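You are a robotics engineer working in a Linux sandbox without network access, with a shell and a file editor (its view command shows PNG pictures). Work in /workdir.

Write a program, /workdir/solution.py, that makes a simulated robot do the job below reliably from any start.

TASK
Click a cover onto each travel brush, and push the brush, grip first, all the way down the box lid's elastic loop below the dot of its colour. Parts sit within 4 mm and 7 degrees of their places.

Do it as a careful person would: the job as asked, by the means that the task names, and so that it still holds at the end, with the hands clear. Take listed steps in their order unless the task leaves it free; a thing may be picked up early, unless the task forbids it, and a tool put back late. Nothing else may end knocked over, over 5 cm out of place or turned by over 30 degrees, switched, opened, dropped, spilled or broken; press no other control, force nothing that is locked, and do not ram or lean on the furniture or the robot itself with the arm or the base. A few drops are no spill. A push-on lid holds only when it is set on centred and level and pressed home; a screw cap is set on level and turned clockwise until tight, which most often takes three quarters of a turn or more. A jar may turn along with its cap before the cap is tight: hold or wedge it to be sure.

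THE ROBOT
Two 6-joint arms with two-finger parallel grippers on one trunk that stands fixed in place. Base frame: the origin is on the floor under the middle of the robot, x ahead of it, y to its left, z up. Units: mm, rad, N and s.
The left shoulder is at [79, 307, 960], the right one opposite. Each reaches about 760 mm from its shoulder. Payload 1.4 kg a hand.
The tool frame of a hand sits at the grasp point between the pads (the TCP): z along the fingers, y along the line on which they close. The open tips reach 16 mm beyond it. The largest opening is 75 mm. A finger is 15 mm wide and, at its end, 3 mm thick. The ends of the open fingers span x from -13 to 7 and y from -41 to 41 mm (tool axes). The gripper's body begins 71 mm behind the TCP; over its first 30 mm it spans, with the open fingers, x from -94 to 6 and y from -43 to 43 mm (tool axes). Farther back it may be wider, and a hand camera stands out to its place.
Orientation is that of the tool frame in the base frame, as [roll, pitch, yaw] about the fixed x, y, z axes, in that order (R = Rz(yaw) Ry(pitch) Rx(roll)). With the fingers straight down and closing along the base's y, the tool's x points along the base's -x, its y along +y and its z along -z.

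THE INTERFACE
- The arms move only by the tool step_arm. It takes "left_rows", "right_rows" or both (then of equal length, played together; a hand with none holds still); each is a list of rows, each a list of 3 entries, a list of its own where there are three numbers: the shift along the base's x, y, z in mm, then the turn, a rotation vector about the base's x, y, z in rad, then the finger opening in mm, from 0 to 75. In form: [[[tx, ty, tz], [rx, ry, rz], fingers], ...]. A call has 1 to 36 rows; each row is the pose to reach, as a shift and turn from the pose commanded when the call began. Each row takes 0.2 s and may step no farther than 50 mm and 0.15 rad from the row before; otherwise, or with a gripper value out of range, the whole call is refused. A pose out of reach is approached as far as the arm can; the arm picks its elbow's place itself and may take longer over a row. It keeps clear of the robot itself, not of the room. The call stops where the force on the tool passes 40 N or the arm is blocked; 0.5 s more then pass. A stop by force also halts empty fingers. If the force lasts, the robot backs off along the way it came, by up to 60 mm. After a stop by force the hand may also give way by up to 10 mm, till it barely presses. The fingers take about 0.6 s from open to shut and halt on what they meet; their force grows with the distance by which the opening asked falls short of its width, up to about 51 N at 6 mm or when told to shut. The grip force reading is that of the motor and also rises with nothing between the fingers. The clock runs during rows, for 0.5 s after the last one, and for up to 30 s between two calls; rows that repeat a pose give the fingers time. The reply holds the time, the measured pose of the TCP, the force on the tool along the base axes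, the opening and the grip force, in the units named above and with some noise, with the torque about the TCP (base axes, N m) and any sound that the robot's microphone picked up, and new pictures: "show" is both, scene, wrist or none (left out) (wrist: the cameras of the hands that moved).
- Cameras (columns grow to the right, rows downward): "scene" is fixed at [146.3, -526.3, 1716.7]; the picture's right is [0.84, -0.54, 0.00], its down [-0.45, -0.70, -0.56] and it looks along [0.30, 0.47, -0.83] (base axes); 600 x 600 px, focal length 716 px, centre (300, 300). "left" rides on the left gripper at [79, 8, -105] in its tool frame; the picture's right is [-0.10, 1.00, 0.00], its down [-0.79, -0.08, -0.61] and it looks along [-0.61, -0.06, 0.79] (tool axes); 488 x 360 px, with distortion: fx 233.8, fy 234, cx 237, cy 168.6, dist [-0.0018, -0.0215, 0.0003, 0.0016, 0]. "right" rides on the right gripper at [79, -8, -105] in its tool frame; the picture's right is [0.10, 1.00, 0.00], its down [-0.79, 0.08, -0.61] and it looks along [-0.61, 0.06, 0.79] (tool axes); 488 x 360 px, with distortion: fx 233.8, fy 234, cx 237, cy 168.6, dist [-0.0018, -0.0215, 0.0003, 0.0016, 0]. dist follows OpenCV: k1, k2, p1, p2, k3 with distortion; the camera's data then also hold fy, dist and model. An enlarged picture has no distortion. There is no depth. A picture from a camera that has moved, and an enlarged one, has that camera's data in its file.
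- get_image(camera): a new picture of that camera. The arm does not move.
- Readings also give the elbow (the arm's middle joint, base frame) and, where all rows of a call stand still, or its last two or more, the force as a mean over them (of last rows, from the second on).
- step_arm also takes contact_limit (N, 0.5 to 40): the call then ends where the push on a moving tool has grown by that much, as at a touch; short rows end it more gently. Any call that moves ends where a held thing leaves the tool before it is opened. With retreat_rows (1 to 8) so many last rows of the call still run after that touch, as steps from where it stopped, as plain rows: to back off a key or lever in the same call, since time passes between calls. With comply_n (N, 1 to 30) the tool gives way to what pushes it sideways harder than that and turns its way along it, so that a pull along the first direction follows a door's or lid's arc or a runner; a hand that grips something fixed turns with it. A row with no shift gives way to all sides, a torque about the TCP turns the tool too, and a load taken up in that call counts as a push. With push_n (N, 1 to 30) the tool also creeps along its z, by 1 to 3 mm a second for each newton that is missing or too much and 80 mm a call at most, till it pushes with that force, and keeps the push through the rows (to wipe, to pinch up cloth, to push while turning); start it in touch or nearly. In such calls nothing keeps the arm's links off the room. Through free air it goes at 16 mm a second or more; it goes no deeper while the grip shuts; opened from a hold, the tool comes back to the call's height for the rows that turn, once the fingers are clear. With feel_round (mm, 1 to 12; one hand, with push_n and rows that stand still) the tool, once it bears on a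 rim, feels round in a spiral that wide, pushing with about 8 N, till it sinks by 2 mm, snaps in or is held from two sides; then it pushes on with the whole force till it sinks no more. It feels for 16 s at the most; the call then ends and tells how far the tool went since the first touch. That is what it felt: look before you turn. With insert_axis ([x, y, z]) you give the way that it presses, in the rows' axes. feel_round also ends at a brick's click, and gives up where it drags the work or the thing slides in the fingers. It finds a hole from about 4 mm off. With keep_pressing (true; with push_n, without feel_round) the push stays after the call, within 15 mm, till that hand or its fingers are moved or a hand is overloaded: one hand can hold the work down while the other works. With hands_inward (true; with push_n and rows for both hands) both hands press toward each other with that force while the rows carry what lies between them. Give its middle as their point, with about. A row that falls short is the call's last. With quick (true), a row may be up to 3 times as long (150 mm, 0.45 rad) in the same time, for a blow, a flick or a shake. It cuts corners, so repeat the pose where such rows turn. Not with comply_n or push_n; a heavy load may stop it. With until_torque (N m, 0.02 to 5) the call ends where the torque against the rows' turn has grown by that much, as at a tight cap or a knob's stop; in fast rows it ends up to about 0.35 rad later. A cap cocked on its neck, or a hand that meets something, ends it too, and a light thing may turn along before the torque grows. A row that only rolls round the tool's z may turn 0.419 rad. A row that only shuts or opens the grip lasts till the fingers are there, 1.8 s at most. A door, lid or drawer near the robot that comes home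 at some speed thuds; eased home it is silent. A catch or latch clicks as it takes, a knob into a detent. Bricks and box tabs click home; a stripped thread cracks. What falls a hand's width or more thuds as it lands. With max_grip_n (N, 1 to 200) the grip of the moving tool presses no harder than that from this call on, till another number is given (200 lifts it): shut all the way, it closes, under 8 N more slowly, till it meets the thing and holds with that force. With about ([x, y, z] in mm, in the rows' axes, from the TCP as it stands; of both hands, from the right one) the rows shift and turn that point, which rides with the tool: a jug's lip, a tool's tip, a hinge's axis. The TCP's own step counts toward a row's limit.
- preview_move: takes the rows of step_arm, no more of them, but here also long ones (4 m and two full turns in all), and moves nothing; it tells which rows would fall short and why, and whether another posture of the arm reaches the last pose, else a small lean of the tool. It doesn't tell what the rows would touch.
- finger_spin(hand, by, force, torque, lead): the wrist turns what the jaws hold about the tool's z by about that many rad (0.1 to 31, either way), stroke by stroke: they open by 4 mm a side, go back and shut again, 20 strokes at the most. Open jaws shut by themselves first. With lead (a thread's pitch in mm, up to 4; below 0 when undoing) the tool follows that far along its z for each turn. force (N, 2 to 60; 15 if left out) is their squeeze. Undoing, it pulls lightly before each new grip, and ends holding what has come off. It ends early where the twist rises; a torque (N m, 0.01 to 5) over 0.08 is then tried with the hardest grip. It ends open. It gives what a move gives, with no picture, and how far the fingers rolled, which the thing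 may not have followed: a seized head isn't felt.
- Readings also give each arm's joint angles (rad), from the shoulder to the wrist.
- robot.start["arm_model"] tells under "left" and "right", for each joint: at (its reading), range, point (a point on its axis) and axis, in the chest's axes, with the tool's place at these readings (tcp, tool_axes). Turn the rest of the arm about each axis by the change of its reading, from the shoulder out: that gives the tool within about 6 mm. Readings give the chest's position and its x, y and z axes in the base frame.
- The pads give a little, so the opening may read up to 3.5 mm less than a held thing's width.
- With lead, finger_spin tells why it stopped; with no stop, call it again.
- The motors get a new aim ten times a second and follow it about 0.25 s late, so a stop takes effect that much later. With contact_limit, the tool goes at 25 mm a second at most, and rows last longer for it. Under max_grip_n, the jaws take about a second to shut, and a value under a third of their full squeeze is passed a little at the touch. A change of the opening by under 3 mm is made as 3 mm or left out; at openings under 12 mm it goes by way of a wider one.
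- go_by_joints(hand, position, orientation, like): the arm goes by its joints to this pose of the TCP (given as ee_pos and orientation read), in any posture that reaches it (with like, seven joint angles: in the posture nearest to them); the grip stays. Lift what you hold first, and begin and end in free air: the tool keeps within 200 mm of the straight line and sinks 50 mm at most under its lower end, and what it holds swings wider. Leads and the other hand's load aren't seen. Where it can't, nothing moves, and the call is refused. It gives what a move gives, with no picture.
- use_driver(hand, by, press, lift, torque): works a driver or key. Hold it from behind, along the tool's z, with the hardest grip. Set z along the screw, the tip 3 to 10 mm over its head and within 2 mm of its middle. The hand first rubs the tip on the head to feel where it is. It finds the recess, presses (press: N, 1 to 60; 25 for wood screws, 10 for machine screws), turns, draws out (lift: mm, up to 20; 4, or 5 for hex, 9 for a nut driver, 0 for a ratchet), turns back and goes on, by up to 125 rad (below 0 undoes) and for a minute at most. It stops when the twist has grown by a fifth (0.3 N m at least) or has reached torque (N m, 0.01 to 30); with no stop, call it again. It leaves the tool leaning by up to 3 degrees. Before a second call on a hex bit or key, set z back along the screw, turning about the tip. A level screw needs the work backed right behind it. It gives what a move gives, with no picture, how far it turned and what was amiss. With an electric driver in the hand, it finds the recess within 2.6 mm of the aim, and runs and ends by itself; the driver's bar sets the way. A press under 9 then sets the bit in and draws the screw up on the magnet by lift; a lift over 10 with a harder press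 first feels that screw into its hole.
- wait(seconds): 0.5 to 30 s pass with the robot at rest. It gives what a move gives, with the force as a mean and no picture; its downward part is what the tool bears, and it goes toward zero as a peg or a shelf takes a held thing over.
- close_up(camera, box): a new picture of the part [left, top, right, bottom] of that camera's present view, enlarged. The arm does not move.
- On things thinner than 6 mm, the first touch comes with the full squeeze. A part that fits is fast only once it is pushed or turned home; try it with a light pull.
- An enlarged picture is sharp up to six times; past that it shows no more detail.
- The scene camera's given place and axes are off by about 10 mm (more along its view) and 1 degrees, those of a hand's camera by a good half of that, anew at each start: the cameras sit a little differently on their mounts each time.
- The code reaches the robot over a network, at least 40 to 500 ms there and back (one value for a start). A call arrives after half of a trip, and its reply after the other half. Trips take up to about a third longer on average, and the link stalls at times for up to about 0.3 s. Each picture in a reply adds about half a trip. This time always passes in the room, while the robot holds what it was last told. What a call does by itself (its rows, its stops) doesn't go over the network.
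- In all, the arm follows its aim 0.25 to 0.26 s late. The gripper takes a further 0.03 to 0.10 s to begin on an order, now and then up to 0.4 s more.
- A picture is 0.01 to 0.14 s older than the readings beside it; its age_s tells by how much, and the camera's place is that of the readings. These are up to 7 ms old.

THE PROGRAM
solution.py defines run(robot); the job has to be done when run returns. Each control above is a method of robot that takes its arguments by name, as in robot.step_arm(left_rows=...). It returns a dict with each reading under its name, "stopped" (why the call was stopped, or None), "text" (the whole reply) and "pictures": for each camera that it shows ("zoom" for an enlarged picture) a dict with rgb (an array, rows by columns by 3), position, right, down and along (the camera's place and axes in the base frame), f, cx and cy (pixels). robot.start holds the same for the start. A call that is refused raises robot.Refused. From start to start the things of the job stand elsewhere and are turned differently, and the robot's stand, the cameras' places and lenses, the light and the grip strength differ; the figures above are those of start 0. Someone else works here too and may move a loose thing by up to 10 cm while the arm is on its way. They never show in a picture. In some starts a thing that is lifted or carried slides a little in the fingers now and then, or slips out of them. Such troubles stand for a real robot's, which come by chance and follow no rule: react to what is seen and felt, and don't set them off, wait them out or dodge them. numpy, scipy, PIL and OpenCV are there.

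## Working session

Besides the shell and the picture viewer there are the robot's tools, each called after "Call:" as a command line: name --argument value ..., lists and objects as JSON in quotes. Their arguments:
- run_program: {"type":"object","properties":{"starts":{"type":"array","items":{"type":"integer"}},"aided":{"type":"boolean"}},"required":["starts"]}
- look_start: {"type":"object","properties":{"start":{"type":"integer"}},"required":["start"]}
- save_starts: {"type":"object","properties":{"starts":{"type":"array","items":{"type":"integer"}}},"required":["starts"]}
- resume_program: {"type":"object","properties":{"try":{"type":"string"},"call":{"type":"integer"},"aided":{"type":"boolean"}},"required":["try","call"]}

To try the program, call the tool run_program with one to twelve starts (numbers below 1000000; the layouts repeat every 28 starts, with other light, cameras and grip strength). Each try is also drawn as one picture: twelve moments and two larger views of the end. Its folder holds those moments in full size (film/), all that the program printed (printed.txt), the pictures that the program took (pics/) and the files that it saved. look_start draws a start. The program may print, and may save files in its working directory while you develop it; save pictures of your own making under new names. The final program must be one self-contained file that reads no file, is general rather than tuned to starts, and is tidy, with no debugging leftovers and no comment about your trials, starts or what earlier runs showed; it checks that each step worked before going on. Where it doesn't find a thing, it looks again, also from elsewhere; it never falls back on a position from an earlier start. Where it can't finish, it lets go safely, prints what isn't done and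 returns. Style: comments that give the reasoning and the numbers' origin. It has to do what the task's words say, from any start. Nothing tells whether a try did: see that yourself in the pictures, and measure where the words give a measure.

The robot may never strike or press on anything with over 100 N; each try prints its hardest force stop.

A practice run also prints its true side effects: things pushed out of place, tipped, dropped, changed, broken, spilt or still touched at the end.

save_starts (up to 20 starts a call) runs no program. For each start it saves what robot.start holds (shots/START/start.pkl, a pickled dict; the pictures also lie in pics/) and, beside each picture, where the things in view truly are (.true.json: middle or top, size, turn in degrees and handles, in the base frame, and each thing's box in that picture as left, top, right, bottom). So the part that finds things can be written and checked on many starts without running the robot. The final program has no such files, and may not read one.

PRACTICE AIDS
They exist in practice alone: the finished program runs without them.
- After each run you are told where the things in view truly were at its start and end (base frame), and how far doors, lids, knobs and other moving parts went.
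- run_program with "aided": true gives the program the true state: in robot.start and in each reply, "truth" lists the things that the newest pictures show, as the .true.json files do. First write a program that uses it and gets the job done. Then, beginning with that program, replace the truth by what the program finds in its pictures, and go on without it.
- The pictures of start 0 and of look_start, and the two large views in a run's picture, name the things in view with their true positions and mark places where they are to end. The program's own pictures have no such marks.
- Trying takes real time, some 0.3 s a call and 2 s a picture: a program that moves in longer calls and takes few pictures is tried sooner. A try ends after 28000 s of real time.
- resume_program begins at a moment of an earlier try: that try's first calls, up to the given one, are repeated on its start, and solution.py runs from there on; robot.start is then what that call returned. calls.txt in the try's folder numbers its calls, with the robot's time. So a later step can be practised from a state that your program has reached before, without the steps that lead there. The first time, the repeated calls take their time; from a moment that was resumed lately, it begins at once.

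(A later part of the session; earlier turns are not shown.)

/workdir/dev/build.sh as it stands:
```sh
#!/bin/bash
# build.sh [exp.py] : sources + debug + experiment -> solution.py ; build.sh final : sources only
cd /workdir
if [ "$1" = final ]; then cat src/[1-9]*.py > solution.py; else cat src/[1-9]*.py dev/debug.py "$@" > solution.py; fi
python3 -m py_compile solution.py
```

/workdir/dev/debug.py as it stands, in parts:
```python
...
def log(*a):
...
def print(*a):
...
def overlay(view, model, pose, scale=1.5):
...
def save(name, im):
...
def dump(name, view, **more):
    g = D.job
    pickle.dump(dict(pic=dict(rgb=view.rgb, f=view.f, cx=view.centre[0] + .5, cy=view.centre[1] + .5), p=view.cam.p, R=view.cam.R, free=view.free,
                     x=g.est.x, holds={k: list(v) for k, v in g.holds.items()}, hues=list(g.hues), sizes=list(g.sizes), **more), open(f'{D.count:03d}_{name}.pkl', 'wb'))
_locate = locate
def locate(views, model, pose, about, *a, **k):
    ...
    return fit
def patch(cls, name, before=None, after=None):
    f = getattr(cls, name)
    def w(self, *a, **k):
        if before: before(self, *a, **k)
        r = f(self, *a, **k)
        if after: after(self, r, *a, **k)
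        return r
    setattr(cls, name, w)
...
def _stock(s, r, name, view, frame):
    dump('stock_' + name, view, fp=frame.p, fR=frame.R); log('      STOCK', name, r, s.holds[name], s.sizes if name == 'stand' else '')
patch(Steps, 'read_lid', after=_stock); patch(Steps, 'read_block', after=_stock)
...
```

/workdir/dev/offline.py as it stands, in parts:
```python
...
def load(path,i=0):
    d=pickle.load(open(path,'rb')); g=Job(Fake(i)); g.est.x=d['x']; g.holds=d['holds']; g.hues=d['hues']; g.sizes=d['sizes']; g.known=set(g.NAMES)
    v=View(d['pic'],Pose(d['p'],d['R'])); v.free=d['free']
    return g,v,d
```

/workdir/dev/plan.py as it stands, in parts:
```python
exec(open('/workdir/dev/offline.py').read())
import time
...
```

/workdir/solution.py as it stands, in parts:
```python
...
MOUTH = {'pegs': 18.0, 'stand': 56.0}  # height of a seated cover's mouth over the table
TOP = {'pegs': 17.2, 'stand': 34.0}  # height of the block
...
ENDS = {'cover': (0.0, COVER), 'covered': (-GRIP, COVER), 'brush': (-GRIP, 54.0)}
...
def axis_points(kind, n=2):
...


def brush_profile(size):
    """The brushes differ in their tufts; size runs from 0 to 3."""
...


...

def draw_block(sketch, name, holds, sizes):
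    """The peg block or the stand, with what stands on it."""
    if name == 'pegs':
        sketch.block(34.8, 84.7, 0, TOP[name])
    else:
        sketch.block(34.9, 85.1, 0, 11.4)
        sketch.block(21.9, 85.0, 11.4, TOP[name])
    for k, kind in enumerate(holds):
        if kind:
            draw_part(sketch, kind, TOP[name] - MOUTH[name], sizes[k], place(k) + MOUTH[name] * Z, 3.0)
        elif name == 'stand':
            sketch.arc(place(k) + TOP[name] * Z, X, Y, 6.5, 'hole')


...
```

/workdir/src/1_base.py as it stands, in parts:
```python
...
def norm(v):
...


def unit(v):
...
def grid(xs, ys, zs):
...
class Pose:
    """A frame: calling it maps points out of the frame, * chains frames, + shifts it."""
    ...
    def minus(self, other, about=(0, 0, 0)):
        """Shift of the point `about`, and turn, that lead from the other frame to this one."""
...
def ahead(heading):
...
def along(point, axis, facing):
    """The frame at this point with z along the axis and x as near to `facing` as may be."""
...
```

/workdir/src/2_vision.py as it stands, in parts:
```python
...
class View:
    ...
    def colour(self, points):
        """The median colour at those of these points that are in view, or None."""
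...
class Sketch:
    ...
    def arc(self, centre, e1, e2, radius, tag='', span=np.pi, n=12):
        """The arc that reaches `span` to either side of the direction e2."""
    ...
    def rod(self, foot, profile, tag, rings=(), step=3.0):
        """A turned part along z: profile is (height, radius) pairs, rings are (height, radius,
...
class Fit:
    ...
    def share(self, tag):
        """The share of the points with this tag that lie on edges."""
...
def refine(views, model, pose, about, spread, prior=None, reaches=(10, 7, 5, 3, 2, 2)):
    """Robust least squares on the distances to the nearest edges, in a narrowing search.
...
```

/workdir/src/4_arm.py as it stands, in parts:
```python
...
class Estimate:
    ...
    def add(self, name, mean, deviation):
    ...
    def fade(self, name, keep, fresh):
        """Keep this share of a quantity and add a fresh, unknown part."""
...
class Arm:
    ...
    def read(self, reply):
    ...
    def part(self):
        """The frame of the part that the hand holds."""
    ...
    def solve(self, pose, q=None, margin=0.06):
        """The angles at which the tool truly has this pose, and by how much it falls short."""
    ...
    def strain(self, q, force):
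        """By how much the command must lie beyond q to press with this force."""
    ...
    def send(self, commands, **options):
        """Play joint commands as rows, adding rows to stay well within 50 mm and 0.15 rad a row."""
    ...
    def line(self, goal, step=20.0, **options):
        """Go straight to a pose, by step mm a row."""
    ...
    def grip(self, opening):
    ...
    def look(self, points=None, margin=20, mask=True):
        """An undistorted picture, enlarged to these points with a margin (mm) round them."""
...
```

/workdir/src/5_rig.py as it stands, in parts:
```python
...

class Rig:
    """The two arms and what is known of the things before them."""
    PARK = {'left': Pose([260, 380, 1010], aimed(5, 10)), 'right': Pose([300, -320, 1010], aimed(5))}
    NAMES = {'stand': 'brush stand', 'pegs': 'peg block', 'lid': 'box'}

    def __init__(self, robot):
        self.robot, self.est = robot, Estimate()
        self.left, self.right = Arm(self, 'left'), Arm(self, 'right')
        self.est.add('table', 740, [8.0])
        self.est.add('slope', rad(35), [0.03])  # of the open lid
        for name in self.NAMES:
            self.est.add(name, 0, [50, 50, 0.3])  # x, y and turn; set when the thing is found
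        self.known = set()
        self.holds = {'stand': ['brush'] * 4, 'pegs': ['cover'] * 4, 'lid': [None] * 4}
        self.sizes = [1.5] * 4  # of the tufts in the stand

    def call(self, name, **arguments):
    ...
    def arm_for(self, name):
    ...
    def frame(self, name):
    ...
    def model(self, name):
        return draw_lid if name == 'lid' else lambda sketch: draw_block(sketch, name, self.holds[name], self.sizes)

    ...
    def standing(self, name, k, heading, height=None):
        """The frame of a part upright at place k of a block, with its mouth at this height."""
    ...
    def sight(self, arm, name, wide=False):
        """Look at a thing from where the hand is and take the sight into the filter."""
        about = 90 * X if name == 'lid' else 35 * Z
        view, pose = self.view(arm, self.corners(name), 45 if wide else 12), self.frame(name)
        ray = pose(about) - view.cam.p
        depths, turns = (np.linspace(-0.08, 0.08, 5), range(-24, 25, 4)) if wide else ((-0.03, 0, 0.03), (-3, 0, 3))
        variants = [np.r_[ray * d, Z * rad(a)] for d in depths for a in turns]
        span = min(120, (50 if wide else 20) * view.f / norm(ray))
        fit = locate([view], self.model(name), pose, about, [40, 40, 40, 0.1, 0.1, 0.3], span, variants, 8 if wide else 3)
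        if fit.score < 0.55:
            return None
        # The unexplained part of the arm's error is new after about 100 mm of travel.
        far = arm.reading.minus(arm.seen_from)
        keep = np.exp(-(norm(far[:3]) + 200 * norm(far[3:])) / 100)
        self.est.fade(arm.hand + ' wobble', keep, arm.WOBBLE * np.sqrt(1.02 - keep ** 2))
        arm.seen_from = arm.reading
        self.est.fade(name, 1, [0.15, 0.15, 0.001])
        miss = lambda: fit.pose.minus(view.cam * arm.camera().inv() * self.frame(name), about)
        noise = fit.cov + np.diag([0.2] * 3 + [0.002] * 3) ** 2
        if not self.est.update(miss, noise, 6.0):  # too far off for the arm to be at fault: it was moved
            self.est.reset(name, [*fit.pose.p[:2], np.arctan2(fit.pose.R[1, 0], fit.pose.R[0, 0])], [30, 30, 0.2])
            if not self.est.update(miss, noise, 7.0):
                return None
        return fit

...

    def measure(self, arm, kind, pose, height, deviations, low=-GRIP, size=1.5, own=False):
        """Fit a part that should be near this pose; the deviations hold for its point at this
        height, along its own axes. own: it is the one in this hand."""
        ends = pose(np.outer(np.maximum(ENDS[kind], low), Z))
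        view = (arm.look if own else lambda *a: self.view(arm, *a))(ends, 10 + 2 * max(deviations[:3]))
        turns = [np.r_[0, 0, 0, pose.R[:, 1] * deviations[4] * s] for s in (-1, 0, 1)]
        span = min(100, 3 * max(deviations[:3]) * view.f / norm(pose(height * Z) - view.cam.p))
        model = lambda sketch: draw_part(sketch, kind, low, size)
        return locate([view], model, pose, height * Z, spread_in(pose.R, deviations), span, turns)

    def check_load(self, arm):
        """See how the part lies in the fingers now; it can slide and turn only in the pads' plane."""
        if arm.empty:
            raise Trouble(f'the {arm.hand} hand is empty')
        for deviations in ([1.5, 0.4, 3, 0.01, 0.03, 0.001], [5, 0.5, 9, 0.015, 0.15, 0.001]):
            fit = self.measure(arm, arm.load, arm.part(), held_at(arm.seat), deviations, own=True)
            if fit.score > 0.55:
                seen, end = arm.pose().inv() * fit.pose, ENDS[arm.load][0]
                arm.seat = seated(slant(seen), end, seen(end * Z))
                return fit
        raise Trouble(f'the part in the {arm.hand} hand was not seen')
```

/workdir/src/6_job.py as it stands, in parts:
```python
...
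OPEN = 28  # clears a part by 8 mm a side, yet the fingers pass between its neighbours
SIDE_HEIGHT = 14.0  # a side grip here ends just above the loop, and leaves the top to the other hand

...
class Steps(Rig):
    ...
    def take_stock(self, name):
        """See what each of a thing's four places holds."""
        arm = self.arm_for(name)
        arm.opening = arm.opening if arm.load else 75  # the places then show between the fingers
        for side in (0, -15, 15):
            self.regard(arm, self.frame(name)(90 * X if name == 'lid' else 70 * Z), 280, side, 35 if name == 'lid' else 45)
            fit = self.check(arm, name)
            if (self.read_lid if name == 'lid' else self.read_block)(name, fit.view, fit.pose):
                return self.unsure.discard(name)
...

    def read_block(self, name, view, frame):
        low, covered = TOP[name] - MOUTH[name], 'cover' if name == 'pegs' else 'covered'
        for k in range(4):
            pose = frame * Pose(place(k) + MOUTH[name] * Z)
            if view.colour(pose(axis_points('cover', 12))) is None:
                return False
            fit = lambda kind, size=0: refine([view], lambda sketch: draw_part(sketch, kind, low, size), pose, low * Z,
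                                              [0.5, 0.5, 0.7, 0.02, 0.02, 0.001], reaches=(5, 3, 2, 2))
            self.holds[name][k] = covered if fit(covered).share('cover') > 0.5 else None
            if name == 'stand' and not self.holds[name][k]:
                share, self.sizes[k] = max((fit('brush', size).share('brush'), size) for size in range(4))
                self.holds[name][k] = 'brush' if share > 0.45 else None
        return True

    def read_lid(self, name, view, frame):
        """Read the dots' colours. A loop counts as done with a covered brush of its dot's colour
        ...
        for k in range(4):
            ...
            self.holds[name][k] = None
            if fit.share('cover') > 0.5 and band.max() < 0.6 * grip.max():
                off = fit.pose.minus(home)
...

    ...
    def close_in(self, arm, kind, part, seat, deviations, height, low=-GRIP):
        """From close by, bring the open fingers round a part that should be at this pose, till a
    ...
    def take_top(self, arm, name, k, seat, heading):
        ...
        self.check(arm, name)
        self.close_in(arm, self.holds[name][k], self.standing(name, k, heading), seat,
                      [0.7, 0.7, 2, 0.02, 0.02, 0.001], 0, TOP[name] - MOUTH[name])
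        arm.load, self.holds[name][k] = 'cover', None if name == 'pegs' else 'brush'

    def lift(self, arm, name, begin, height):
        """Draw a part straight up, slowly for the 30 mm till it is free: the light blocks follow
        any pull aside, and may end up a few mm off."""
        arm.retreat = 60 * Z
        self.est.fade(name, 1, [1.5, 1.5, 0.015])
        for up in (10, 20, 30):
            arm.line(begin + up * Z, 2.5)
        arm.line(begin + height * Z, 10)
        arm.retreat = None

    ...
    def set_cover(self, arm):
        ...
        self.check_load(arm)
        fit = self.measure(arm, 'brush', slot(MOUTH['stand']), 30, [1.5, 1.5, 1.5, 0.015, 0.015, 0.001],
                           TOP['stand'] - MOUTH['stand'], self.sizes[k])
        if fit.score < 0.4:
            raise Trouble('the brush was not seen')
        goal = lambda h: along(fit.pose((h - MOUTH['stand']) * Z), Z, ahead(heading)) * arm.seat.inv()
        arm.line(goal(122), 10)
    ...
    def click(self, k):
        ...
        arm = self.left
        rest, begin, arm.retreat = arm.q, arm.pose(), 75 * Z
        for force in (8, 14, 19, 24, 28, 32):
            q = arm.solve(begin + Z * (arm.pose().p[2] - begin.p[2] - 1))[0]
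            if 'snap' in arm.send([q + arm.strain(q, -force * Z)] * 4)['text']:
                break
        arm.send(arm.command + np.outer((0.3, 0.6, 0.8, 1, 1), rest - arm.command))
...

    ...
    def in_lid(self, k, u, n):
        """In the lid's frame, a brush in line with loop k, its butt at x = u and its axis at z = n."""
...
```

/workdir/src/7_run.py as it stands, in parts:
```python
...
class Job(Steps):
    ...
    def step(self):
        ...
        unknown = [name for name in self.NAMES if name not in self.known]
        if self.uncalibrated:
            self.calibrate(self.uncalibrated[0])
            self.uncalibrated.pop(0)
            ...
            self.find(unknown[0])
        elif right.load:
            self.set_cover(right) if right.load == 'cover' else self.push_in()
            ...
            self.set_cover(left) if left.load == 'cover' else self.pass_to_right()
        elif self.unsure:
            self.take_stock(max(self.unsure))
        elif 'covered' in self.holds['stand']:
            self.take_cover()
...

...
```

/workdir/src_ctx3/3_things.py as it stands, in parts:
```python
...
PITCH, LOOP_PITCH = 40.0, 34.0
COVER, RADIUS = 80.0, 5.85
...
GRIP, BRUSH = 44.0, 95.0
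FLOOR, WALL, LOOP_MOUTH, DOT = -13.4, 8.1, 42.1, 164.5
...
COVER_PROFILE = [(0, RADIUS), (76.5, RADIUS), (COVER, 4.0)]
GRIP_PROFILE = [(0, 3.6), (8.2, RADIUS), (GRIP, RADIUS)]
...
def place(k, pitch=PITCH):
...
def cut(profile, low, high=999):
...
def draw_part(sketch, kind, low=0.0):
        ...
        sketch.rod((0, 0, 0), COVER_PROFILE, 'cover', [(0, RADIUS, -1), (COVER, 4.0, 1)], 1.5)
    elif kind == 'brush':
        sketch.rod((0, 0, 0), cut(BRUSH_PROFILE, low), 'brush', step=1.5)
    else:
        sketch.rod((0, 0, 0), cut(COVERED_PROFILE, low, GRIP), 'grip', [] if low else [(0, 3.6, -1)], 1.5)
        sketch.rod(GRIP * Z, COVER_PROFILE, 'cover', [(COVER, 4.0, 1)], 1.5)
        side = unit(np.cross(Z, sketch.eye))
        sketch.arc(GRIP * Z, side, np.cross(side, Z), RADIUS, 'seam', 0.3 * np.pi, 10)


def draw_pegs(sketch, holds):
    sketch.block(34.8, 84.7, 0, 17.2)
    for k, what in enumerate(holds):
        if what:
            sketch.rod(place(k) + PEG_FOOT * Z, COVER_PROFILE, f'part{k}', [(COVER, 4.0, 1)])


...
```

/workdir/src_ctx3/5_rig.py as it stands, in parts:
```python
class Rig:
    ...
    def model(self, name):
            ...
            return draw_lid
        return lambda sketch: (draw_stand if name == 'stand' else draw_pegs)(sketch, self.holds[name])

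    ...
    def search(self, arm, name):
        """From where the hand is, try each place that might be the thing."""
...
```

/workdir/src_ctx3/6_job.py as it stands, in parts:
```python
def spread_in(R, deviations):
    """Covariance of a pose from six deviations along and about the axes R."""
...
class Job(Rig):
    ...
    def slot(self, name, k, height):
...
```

View /tmp/m.png

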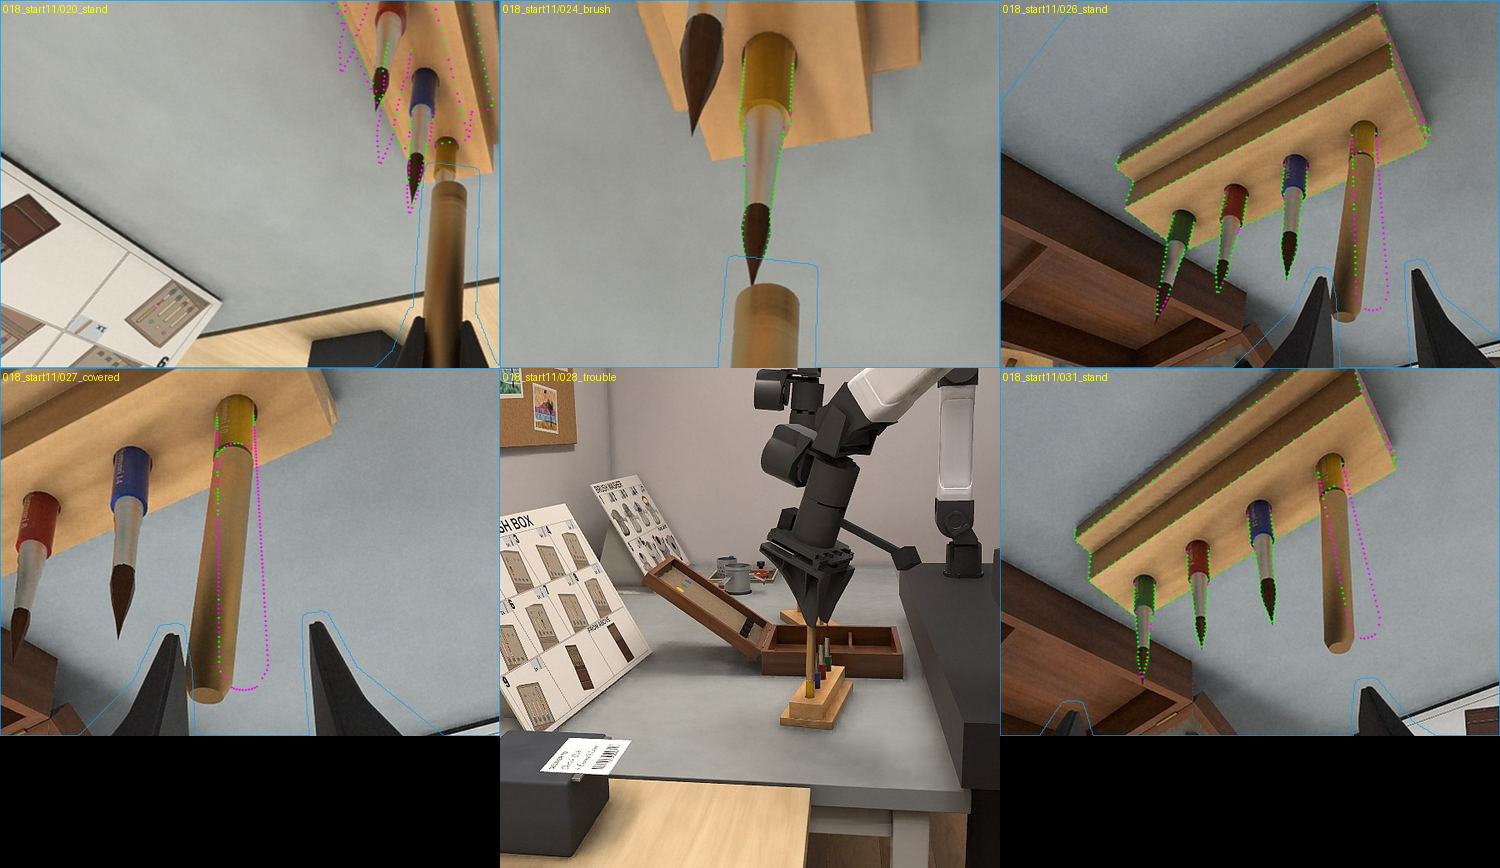

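```bash
cd /workdir && python3 - <<'EOF'
def sub(f,a,b,n=1):
    s=open(f).read(); assert s.count(a)>=1,(f,a); open(f,'w').write(s.replace(a,b) if n==0 else s.replace(a,b,n))
T='src/3_things.py'; R='src/5_rig.py'; J='src/6_job.py'; U='src/7_run.py'
s=open(T).read()
old=s[s.index("    if kind == 'brush':\n        sketch.rod(at, cut(brush"):s.index("def draw_block")]
new='''    if kind == 'brush':
        sketch.rod(at, cut(brush_profile(size), low), 'brush', step=step)
        seams = [(0, 4.6), (28, 2.4 + 0.3 * size)]  # the two ends of the ferrule
    else:
        mouth = [(0, RADIUS, -1)] if kind == 'cover' else []
        sketch.rod(at, COVER_PROFILE, 'cover', mouth + [(COVER, 4.0, 1)], step)
        seams = [(0, RADIUS)] if kind == 'covered' else []
    if kind == 'covered':
        sketch.rod(at, cut(GRIP_PROFILE, low), 'grip', [(-GRIP, 3.6, -1)] if low <= -GRIP else [], step)
    side = unit(np.cross(Z, sketch.eye - at))
    for h, r in seams:
        sketch.arc(at + h * Z, side, np.cross(side, Z), r, 'seam', 0.3 * np.pi, round(2.5 * r / step))


'''
sub(T,old,new)
sub(T,"def draw_block(sketch, name, holds, sizes):","def draw_block(sketch, name, holds):")
sub(T,"sizes[k], place(k) + MOUTH[name] * Z, 3.0)","at=place(k) + MOUTH[name] * Z, step=3.0)")
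sub(R,"        self.sizes = [1.5] * 4  # of the tufts in the stand\n","")
sub(R,"self.holds[name], self.sizes)","self.holds[name])")
sub(R,"(50 if wide else 20)","(60 if wide else 30)")
s=open(R).read()
old=s[s.index("    def measure(self"):s.index("    def check_load")]
new='''    def measure(self, arm, kind, pose, height, deviations, low=-GRIP, own=False):
        """Look for a part near this pose. own: it is the one in this hand."""
        ends, margin = pose(np.outer(np.maximum(ENDS[kind], low), Z)), 10 + 2 * max(deviations[:3])
        view = arm.look(ends, margin) if own else self.view(arm, ends, margin)
        return fit_part(view, kind, pose, height, deviations, low)

'''
sub(R,old,new)
sub(R,"class Rig:",'''def fit_part(view, kind, pose, height, deviations, low=-GRIP):
    """Fit a part near this pose; the deviations hold for its point at this height, along its
    own axes. Leans of up to two deviations are tried, and for a bare brush each size of tuft."""
    leans = [0.04 * np.arange(-n, n + 1) for n in np.round(np.array(deviations[3:5]) / 0.02 - 0.1)]
    turns = [np.r_[0, 0, 0, pose.R @ lean] for lean in grid(*leans, [0])]
    span = min(100, 3 * max(deviations[:3]) * view.f / norm(pose(height * Z) - view.cam.p))
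    return max((locate([view], lambda sketch: draw_part(sketch, kind, low, size), pose, height * Z,
                       spread_in(pose.R, deviations), span, turns) for size in range(4 if kind == 'brush' else 1)),
               key=lambda fit: fit.score)


class Rig:''')
sub(J,"SIDE_HEIGHT = 14.0","STANDING = [0.8, 0.8, 1.2, 0.04, 0.04, 0.001]  # deviations at a part's foot: hole and peg let it lean by 5 degrees\nSIDE_HEIGHT = 14.0")
s=open(J).read()
old=s[s.index("    def read_block"):s.index("    def read_lid")]
new='''    def read_block(self, name, view, frame):
        low = TOP[name] - MOUTH[name]
        kinds = [('cover', 'cover')] if name == 'pegs' else [('covered', 'cover'), ('brush', 'brush')]
        for k in range(4):
            pose = frame * Pose(place(k) + MOUTH[name] * Z)
            if view.colour(pose(axis_points('cover', 12))) is None:
                return False
            self.holds[name][k] = next((kind for kind, tag in kinds
                                        if fit_part(view, kind, pose, low, STANDING, low).share(tag) > 0.5), None)
        return True

'''
sub(J,old,new)
sub(J,'''        arm = self.arm_for(name)
        arm.opening = arm.opening if arm.load else 75  # the places then show between the fingers
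''','''        arm = self.arm_for(name)
        arm = arm.other if arm.load else arm
        arm.opening = 75  # the places then show between the fingers
''')
sub(J,'''        self.close_in(arm, self.holds[name][k], self.standing(name, k, heading), seat,
                      [0.7, 0.7, 2, 0.02, 0.02, 0.001], 0, TOP[name] - MOUTH[name])
''','''        low = TOP[name] - MOUTH[name]
        self.close_in(arm, self.holds[name][k], self.standing(name, k, heading), seat, STANDING, low, low)
''')
sub(J,'''        fit = self.measure(arm, 'brush', slot(MOUTH['stand']), 30, [1.5, 1.5, 1.5, 0.015, 0.015, 0.001],
                           TOP['stand'] - MOUTH['stand'], self.sizes[k])
        if fit.score < 0.4:
''','''        low = TOP['stand'] - MOUTH['stand']
        fit = self.measure(arm, 'brush', slot(MOUTH['stand']), low, np.add(STANDING, [0.7, 0.7, 0.3, 0, 0, 0]), low)
        if fit.score < 0.5:
''')
sub(J,"along(fit.pose((h - MOUTH['stand']) * Z), Z, ahead(heading))","along(fit.pose((h - MOUTH['stand']) * Z), fit.pose.R[:, 2], ahead(heading))")
sub(J,'''        rest, begin, arm.retreat = arm.q, arm.pose(), 75 * Z
        for force in (8, 14, 19, 24, 28, 32):
            q = arm.solve(begin + Z * (arm.pose().p[2] - begin.p[2] - 1))[0]
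            if 'snap' in arm.send([q + arm.strain(q, -force * Z)] * 4)['text']:
''','''        rest, begin, down, arm.retreat = arm.q, arm.pose(), -arm.part().R[:, 2], 75 * Z
        for force in (8, 14, 19, 24, 28, 32):
            q = arm.solve(begin + down * (down @ (arm.pose().p - begin.p) + 1))[0]
            if 'snap' in arm.send([q + arm.strain(q, force * down)] * 4)['text']:
''')
sub(J,'''        arm.retreat = 60 * Z
        self.est.fade(name, 1, [1.5, 1.5, 0.015])
        for up in (10, 20, 30):
            arm.line(begin + up * Z, 2.5)
        arm.line(begin + height * Z, 10)
''','''        up, arm.retreat = (begin * arm.seat).R[:, 2], 60 * Z
        self.est.fade(name, 1, [1.5, 1.5, 0.015])
        for h in (10, 20, 30):
            arm.line(begin + h * up, 2.5)
        arm.line(begin + height * up, 10)
''')
sub(J,"Draw a part straight up,","Draw a part up along its axis,")
sub(U,'''        elif right.load:''','''        elif unsure:
            self.take_stock(max(unsure))
        elif right.load:''')
sub(U,'''        elif self.unsure:
            self.take_stock(max(self.unsure))
''','')
sub(U,"        if self.uncalibrated:\n","        unsure = self.unsure - {'pegs'} if right.load else self.unsure  # the left hand is too far from them\n        if self.uncalibrated:\n")
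D='dev/debug.py'
sub(D," sizes=list(g.sizes),","")
sub(D,", s.sizes if name == 'stand' else ''","")
s=open(D).read()
old=s[s.index("_locate = locate"):s.index("def patch(")]
new='''def report(name, views, model, fit, pose, about):
    save(name, np.hstack([overlay(v, model, fit.pose) for v in views]))
    if fit.score < 0.55 or D.keep: dump(name, views[0], fp=fit.pose.p, fR=fit.pose.R, pp=pose.p, pR=pose.R)
    moved = fit.pose.minus(pose, about) @ np.kron(np.eye(2), pose.R) * [1, 1, 1, 57, 57, 57]
    log(f'   [{D.count:03d} c{D.calls}] {name} score {fit.score:.2f} n {len(fit.hits)} at', fit.pose.p.round(1), 'sd', np.sqrt(np.diag(fit.cov))[:3].round(1), 'moved', moved.round(1))
_locate = locate
def locate(views, model, pose, about, *a, **k):
    fit = _locate(views, model, pose, about, *a, **k)
    f = sys._getframe(1); fit.size = f.f_locals.get('size')
    if f.f_code.co_name in ('sight', 'calibrate'): report(f.f_locals.get('name', 'fingers'), views, model, fit, pose, about)
    return fit
_fit_part = fit_part
def fit_part(view, kind, pose, height, deviations, low=-GRIP):
    fit = _fit_part(view, kind, pose, height, deviations, low)
    if sys._getframe(1).f_code.co_name == 'measure': report(kind + (str(fit.size) if kind == 'brush' else ''), [view], lambda s: draw_part(s, kind, low, fit.size), fit, pose, height * Z)
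    return fit
'''
sub(D,old,new)
sub('dev/offline.py'," g.sizes=d['sizes'];","")
EOF
cat > /tmp/t.py <<'EOF'
exec(open('/workdir/dev/offline.py').read())
import time
for f in sorted(glob.glob('/workdir/runs/018*/*stock_stand.pkl')+glob.glob('/workdir/runs/018*/*stock_pegs.pkl'))[:14]:
    g,v,d=load(f); name=f.split('_')[-1][:-4]; fr=Pose(d['fp'],d['fR']); low=TOP[name]-MOUTH[name]; t=time.time()
    out=[]
    for k in range(4):
        pose=fr*Pose(place(k)+MOUTH[name]*Z)
        out.append('/'.join('%.2f'%fit_part(v,kind,pose,low,STANDING,low).share(tag) for kind,tag in ([('cover', 'cover')] if name == 'pegs' else [('covered', 'cover'), ('brush', 'brush')])))
    print(f[-32:],out,'%.1fs'%(time.time()-t))
g,v,d=load('/workdir/runs/018_start11/027_covered.pkl'); p=Pose(d['pp'],d['pR']); f=fit_part(v,'covered',p,-22,STANDING,-22); print(f.score,np.degrees(f.pose.minus(p)[3:]))
# lid stock details
for f in sorted(glob.glob('/workdir/runs/018_start2*/*stock_lid.pkl')+glob.glob('/workdir/runs/018_start10/*stock_lid.pkl')):
    g,view,d=load(f); frame=Pose(d['fp'],d['fR']); out=[]
    for k in range(4):
        home = frame * g.in_lid(k, WALL, FLOOR + RADIUS)
        fits = [refine([view], lambda sketch: draw_part(sketch, 'covered'), home + u * frame.R[:, 0], -GRIP / 2 * Z, spread_in(home.R, [0.5, 1.0, 2.0, 0.03, 0.005, 0.001]), reaches=(5, 3, 2, 2)) for u in range(0, 33, 4)]
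        fit = max(fits, key=lambda f: f.hits.sum())
        band = view.colour(frame(place(k, LOOP_PITCH) + grid((32, 35, 38), (-2, 0, 2), [-1.3]))); grip = view.colour(fit.pose(np.outer(np.arange(-9, -1), Z) + RADIUS * -X))
        o=fit.pose.minus(home)[:3]@frame.R
        out.append('%.2f'%fit.share('cover')+(' u%.1f y%.1f b%.2f'%(o[0],o[1],band.max()/grip.max()) if fit.share('cover')>.4 else ''))
    print(f[-26:-14],out)
EOF
python3 /tmp/t.py
```

```text
/018_start10/008_stock_stand.pkl ['0.22/0.90', '0.21/0.91', '0.25/0.95', '0.24/0.89'] 2.2s
s/018_start10/009_stock_pegs.pkl ['0.97', '0.97', '0.98', '0.98'] 0.4s
/018_start11/012_stock_stand.pkl ['0.36/0.83', '0.38/0.92', '0.23/0.91', '0.24/0.91'] 2.2s
s/018_start11/013_stock_pegs.pkl ['0.97', '0.97', '0.97', '0.97'] 0.4s
/018_start11/031_stock_stand.pkl ['0.36/0.85', '0.28/0.92', '0.23/0.92', '0.90/0.52'] 2.2s
s/018_start11/032_stock_pegs.pkl ['0.98', '0.97', '0.97', '0.08'] 0.4s
s/018_start2/008_stock_stand.pkl ['0.33/0.92', '0.24/0.90', '0.23/0.93', '0.22/0.90'] 2.1s
ns/018_start2/009_stock_pegs.pkl ['0.97', '0.97', '0.96', '0.96'] 0.4s
/018_start26/009_stock_stand.pkl ['0.26/0.91', '0.22/0.92', '0.25/0.93', '0.22/0.89'] 2.1s
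s/018_start26/010_stock_pegs.pkl ['0.98', '0.97', '0.97', '0.97'] 0.4s
0.7242689182080881 [ 5.17 -3.09  0.  ]
_start10/010 ['0.08', '0.08', '0.08', '0.13']
_start10/043 ['0.08', '0.09', '0.68 u-0.0 y0.1 b0.15', '0.12']
_start10/076 ['0.65 u-0.2 y-0.4 b0.21', '0.10', '0.69 u-0.2 y0.1 b0.14', '0.11']
_start10/109 ['0.64 u-0.2 y-0.2 b0.21', '0.09', '0.71 u-0.1 y0.1 b0.14', '0.73 u0.0 y-0.4 b0.19']
_start10/136 ['0.70 u-0.2 y-0.1 b0.21', '0.67 u-0.2 y0.3 b0.28', '0.73 u-0.1 y0.1 b0.14', '0.71 u-0.0 y-0.4 b0.19']
8_start2/010 ['0.06', '0.07', '0.08', '0.10']
8_start2/043 ['0.01', '0.01', '0.72 u0.1 y0.8 b0.15', '0.09']
8_start2/076 ['0.67 u-0.1 y0.6 b0.22', '0.00', '0.73 u0.1 y0.7 b0.16', '0.12']
8_start2/103 ['0.69 u-0.1 y0.3 b0.23', '0.00', '0.77 u0.1 y0.8 b0.16', '0.80 u0.1 y0.7 b0.20']
8_start2/131 ['0.68 u-0.1 y0.3 b0.22', '0.75 u-0.0 y0.0 b0.31', '0.78 u0.1 y0.9 b0.16', '0.76 u0.1 y0.3 b0.20']
_start26/011 ['0.10', '0.12', '0.13', '0.08']
_start26/044 ['0.08', '0.12', '0.63 u-0.1 y-0.0 b0.15', '0.11']
_start26/079 ['0.58 u-0.2 y-0.2 b0.20', '0.12', '0.59 u-0.2 y-0.0 b0.15', '0.09']
_start26/113 ['0.54 u-0.1 y-0.1 b0.19', '0.13', '0.62 u-0.2 y0.0 b0.15', '0.66 u-0.1 y-0.4 b0.20']
_start26/142 ['0.59 u-0.2 y-0.2 b0.19', '0.55 u-0.2 y-0.5 b0.26', '0.61 u-0.3 y-0.0 b0.15', '0.65 u-0.1 y-0.1 b0.19']
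```

```bash
cd /workdir && sed -i "s/low, STANDING, low).share(tag) > 0.5), None)/low, STANDING, low).share(tag) > 0.6), None)/; s/if fit.share('cover') > 0.5 and band.max()/if fit.share('cover') > 0.35 and band.max()/" src/6_job.py && dev/build.sh && cat > dev/res.py <<'EOF'
import sys,glob,re
for d in sorted(glob.glob(f'/workdir/runs/{sys.argv[1]}*')):
    print(d.split('/')[-1]); step=''
    for l in open(d+'/log.txt'):
        if l.startswith('=='): step=' '.join(l.split()[1:3])
        if any(w in l for w in ('PRINT','STOP','Error')) or ('TEXT' in l and 'heard: snap' not in l): print('  ',step,'|',l.strip()[:170])
        m=re.search(r'\[(\d+) c\d+\] (\S+) score (\S+).*moved \[(.*)\]',l)
        if m and len(sys.argv)>2 and m[2]!='fingers' and 'find' not in step:
            v=[abs(float(x)) for x in m[4].split()]; big=m[2] in ('stand','pegs','lid')
            if float(m[3])<0.6 or max(v[:3])>(14 if big else 7 if 'hand' in step else 3.5) or max(v[3:])>4: print('  ',step,'|',m[1],m[2],m[3],m[4])
EOF
```

```text
(no output)
```

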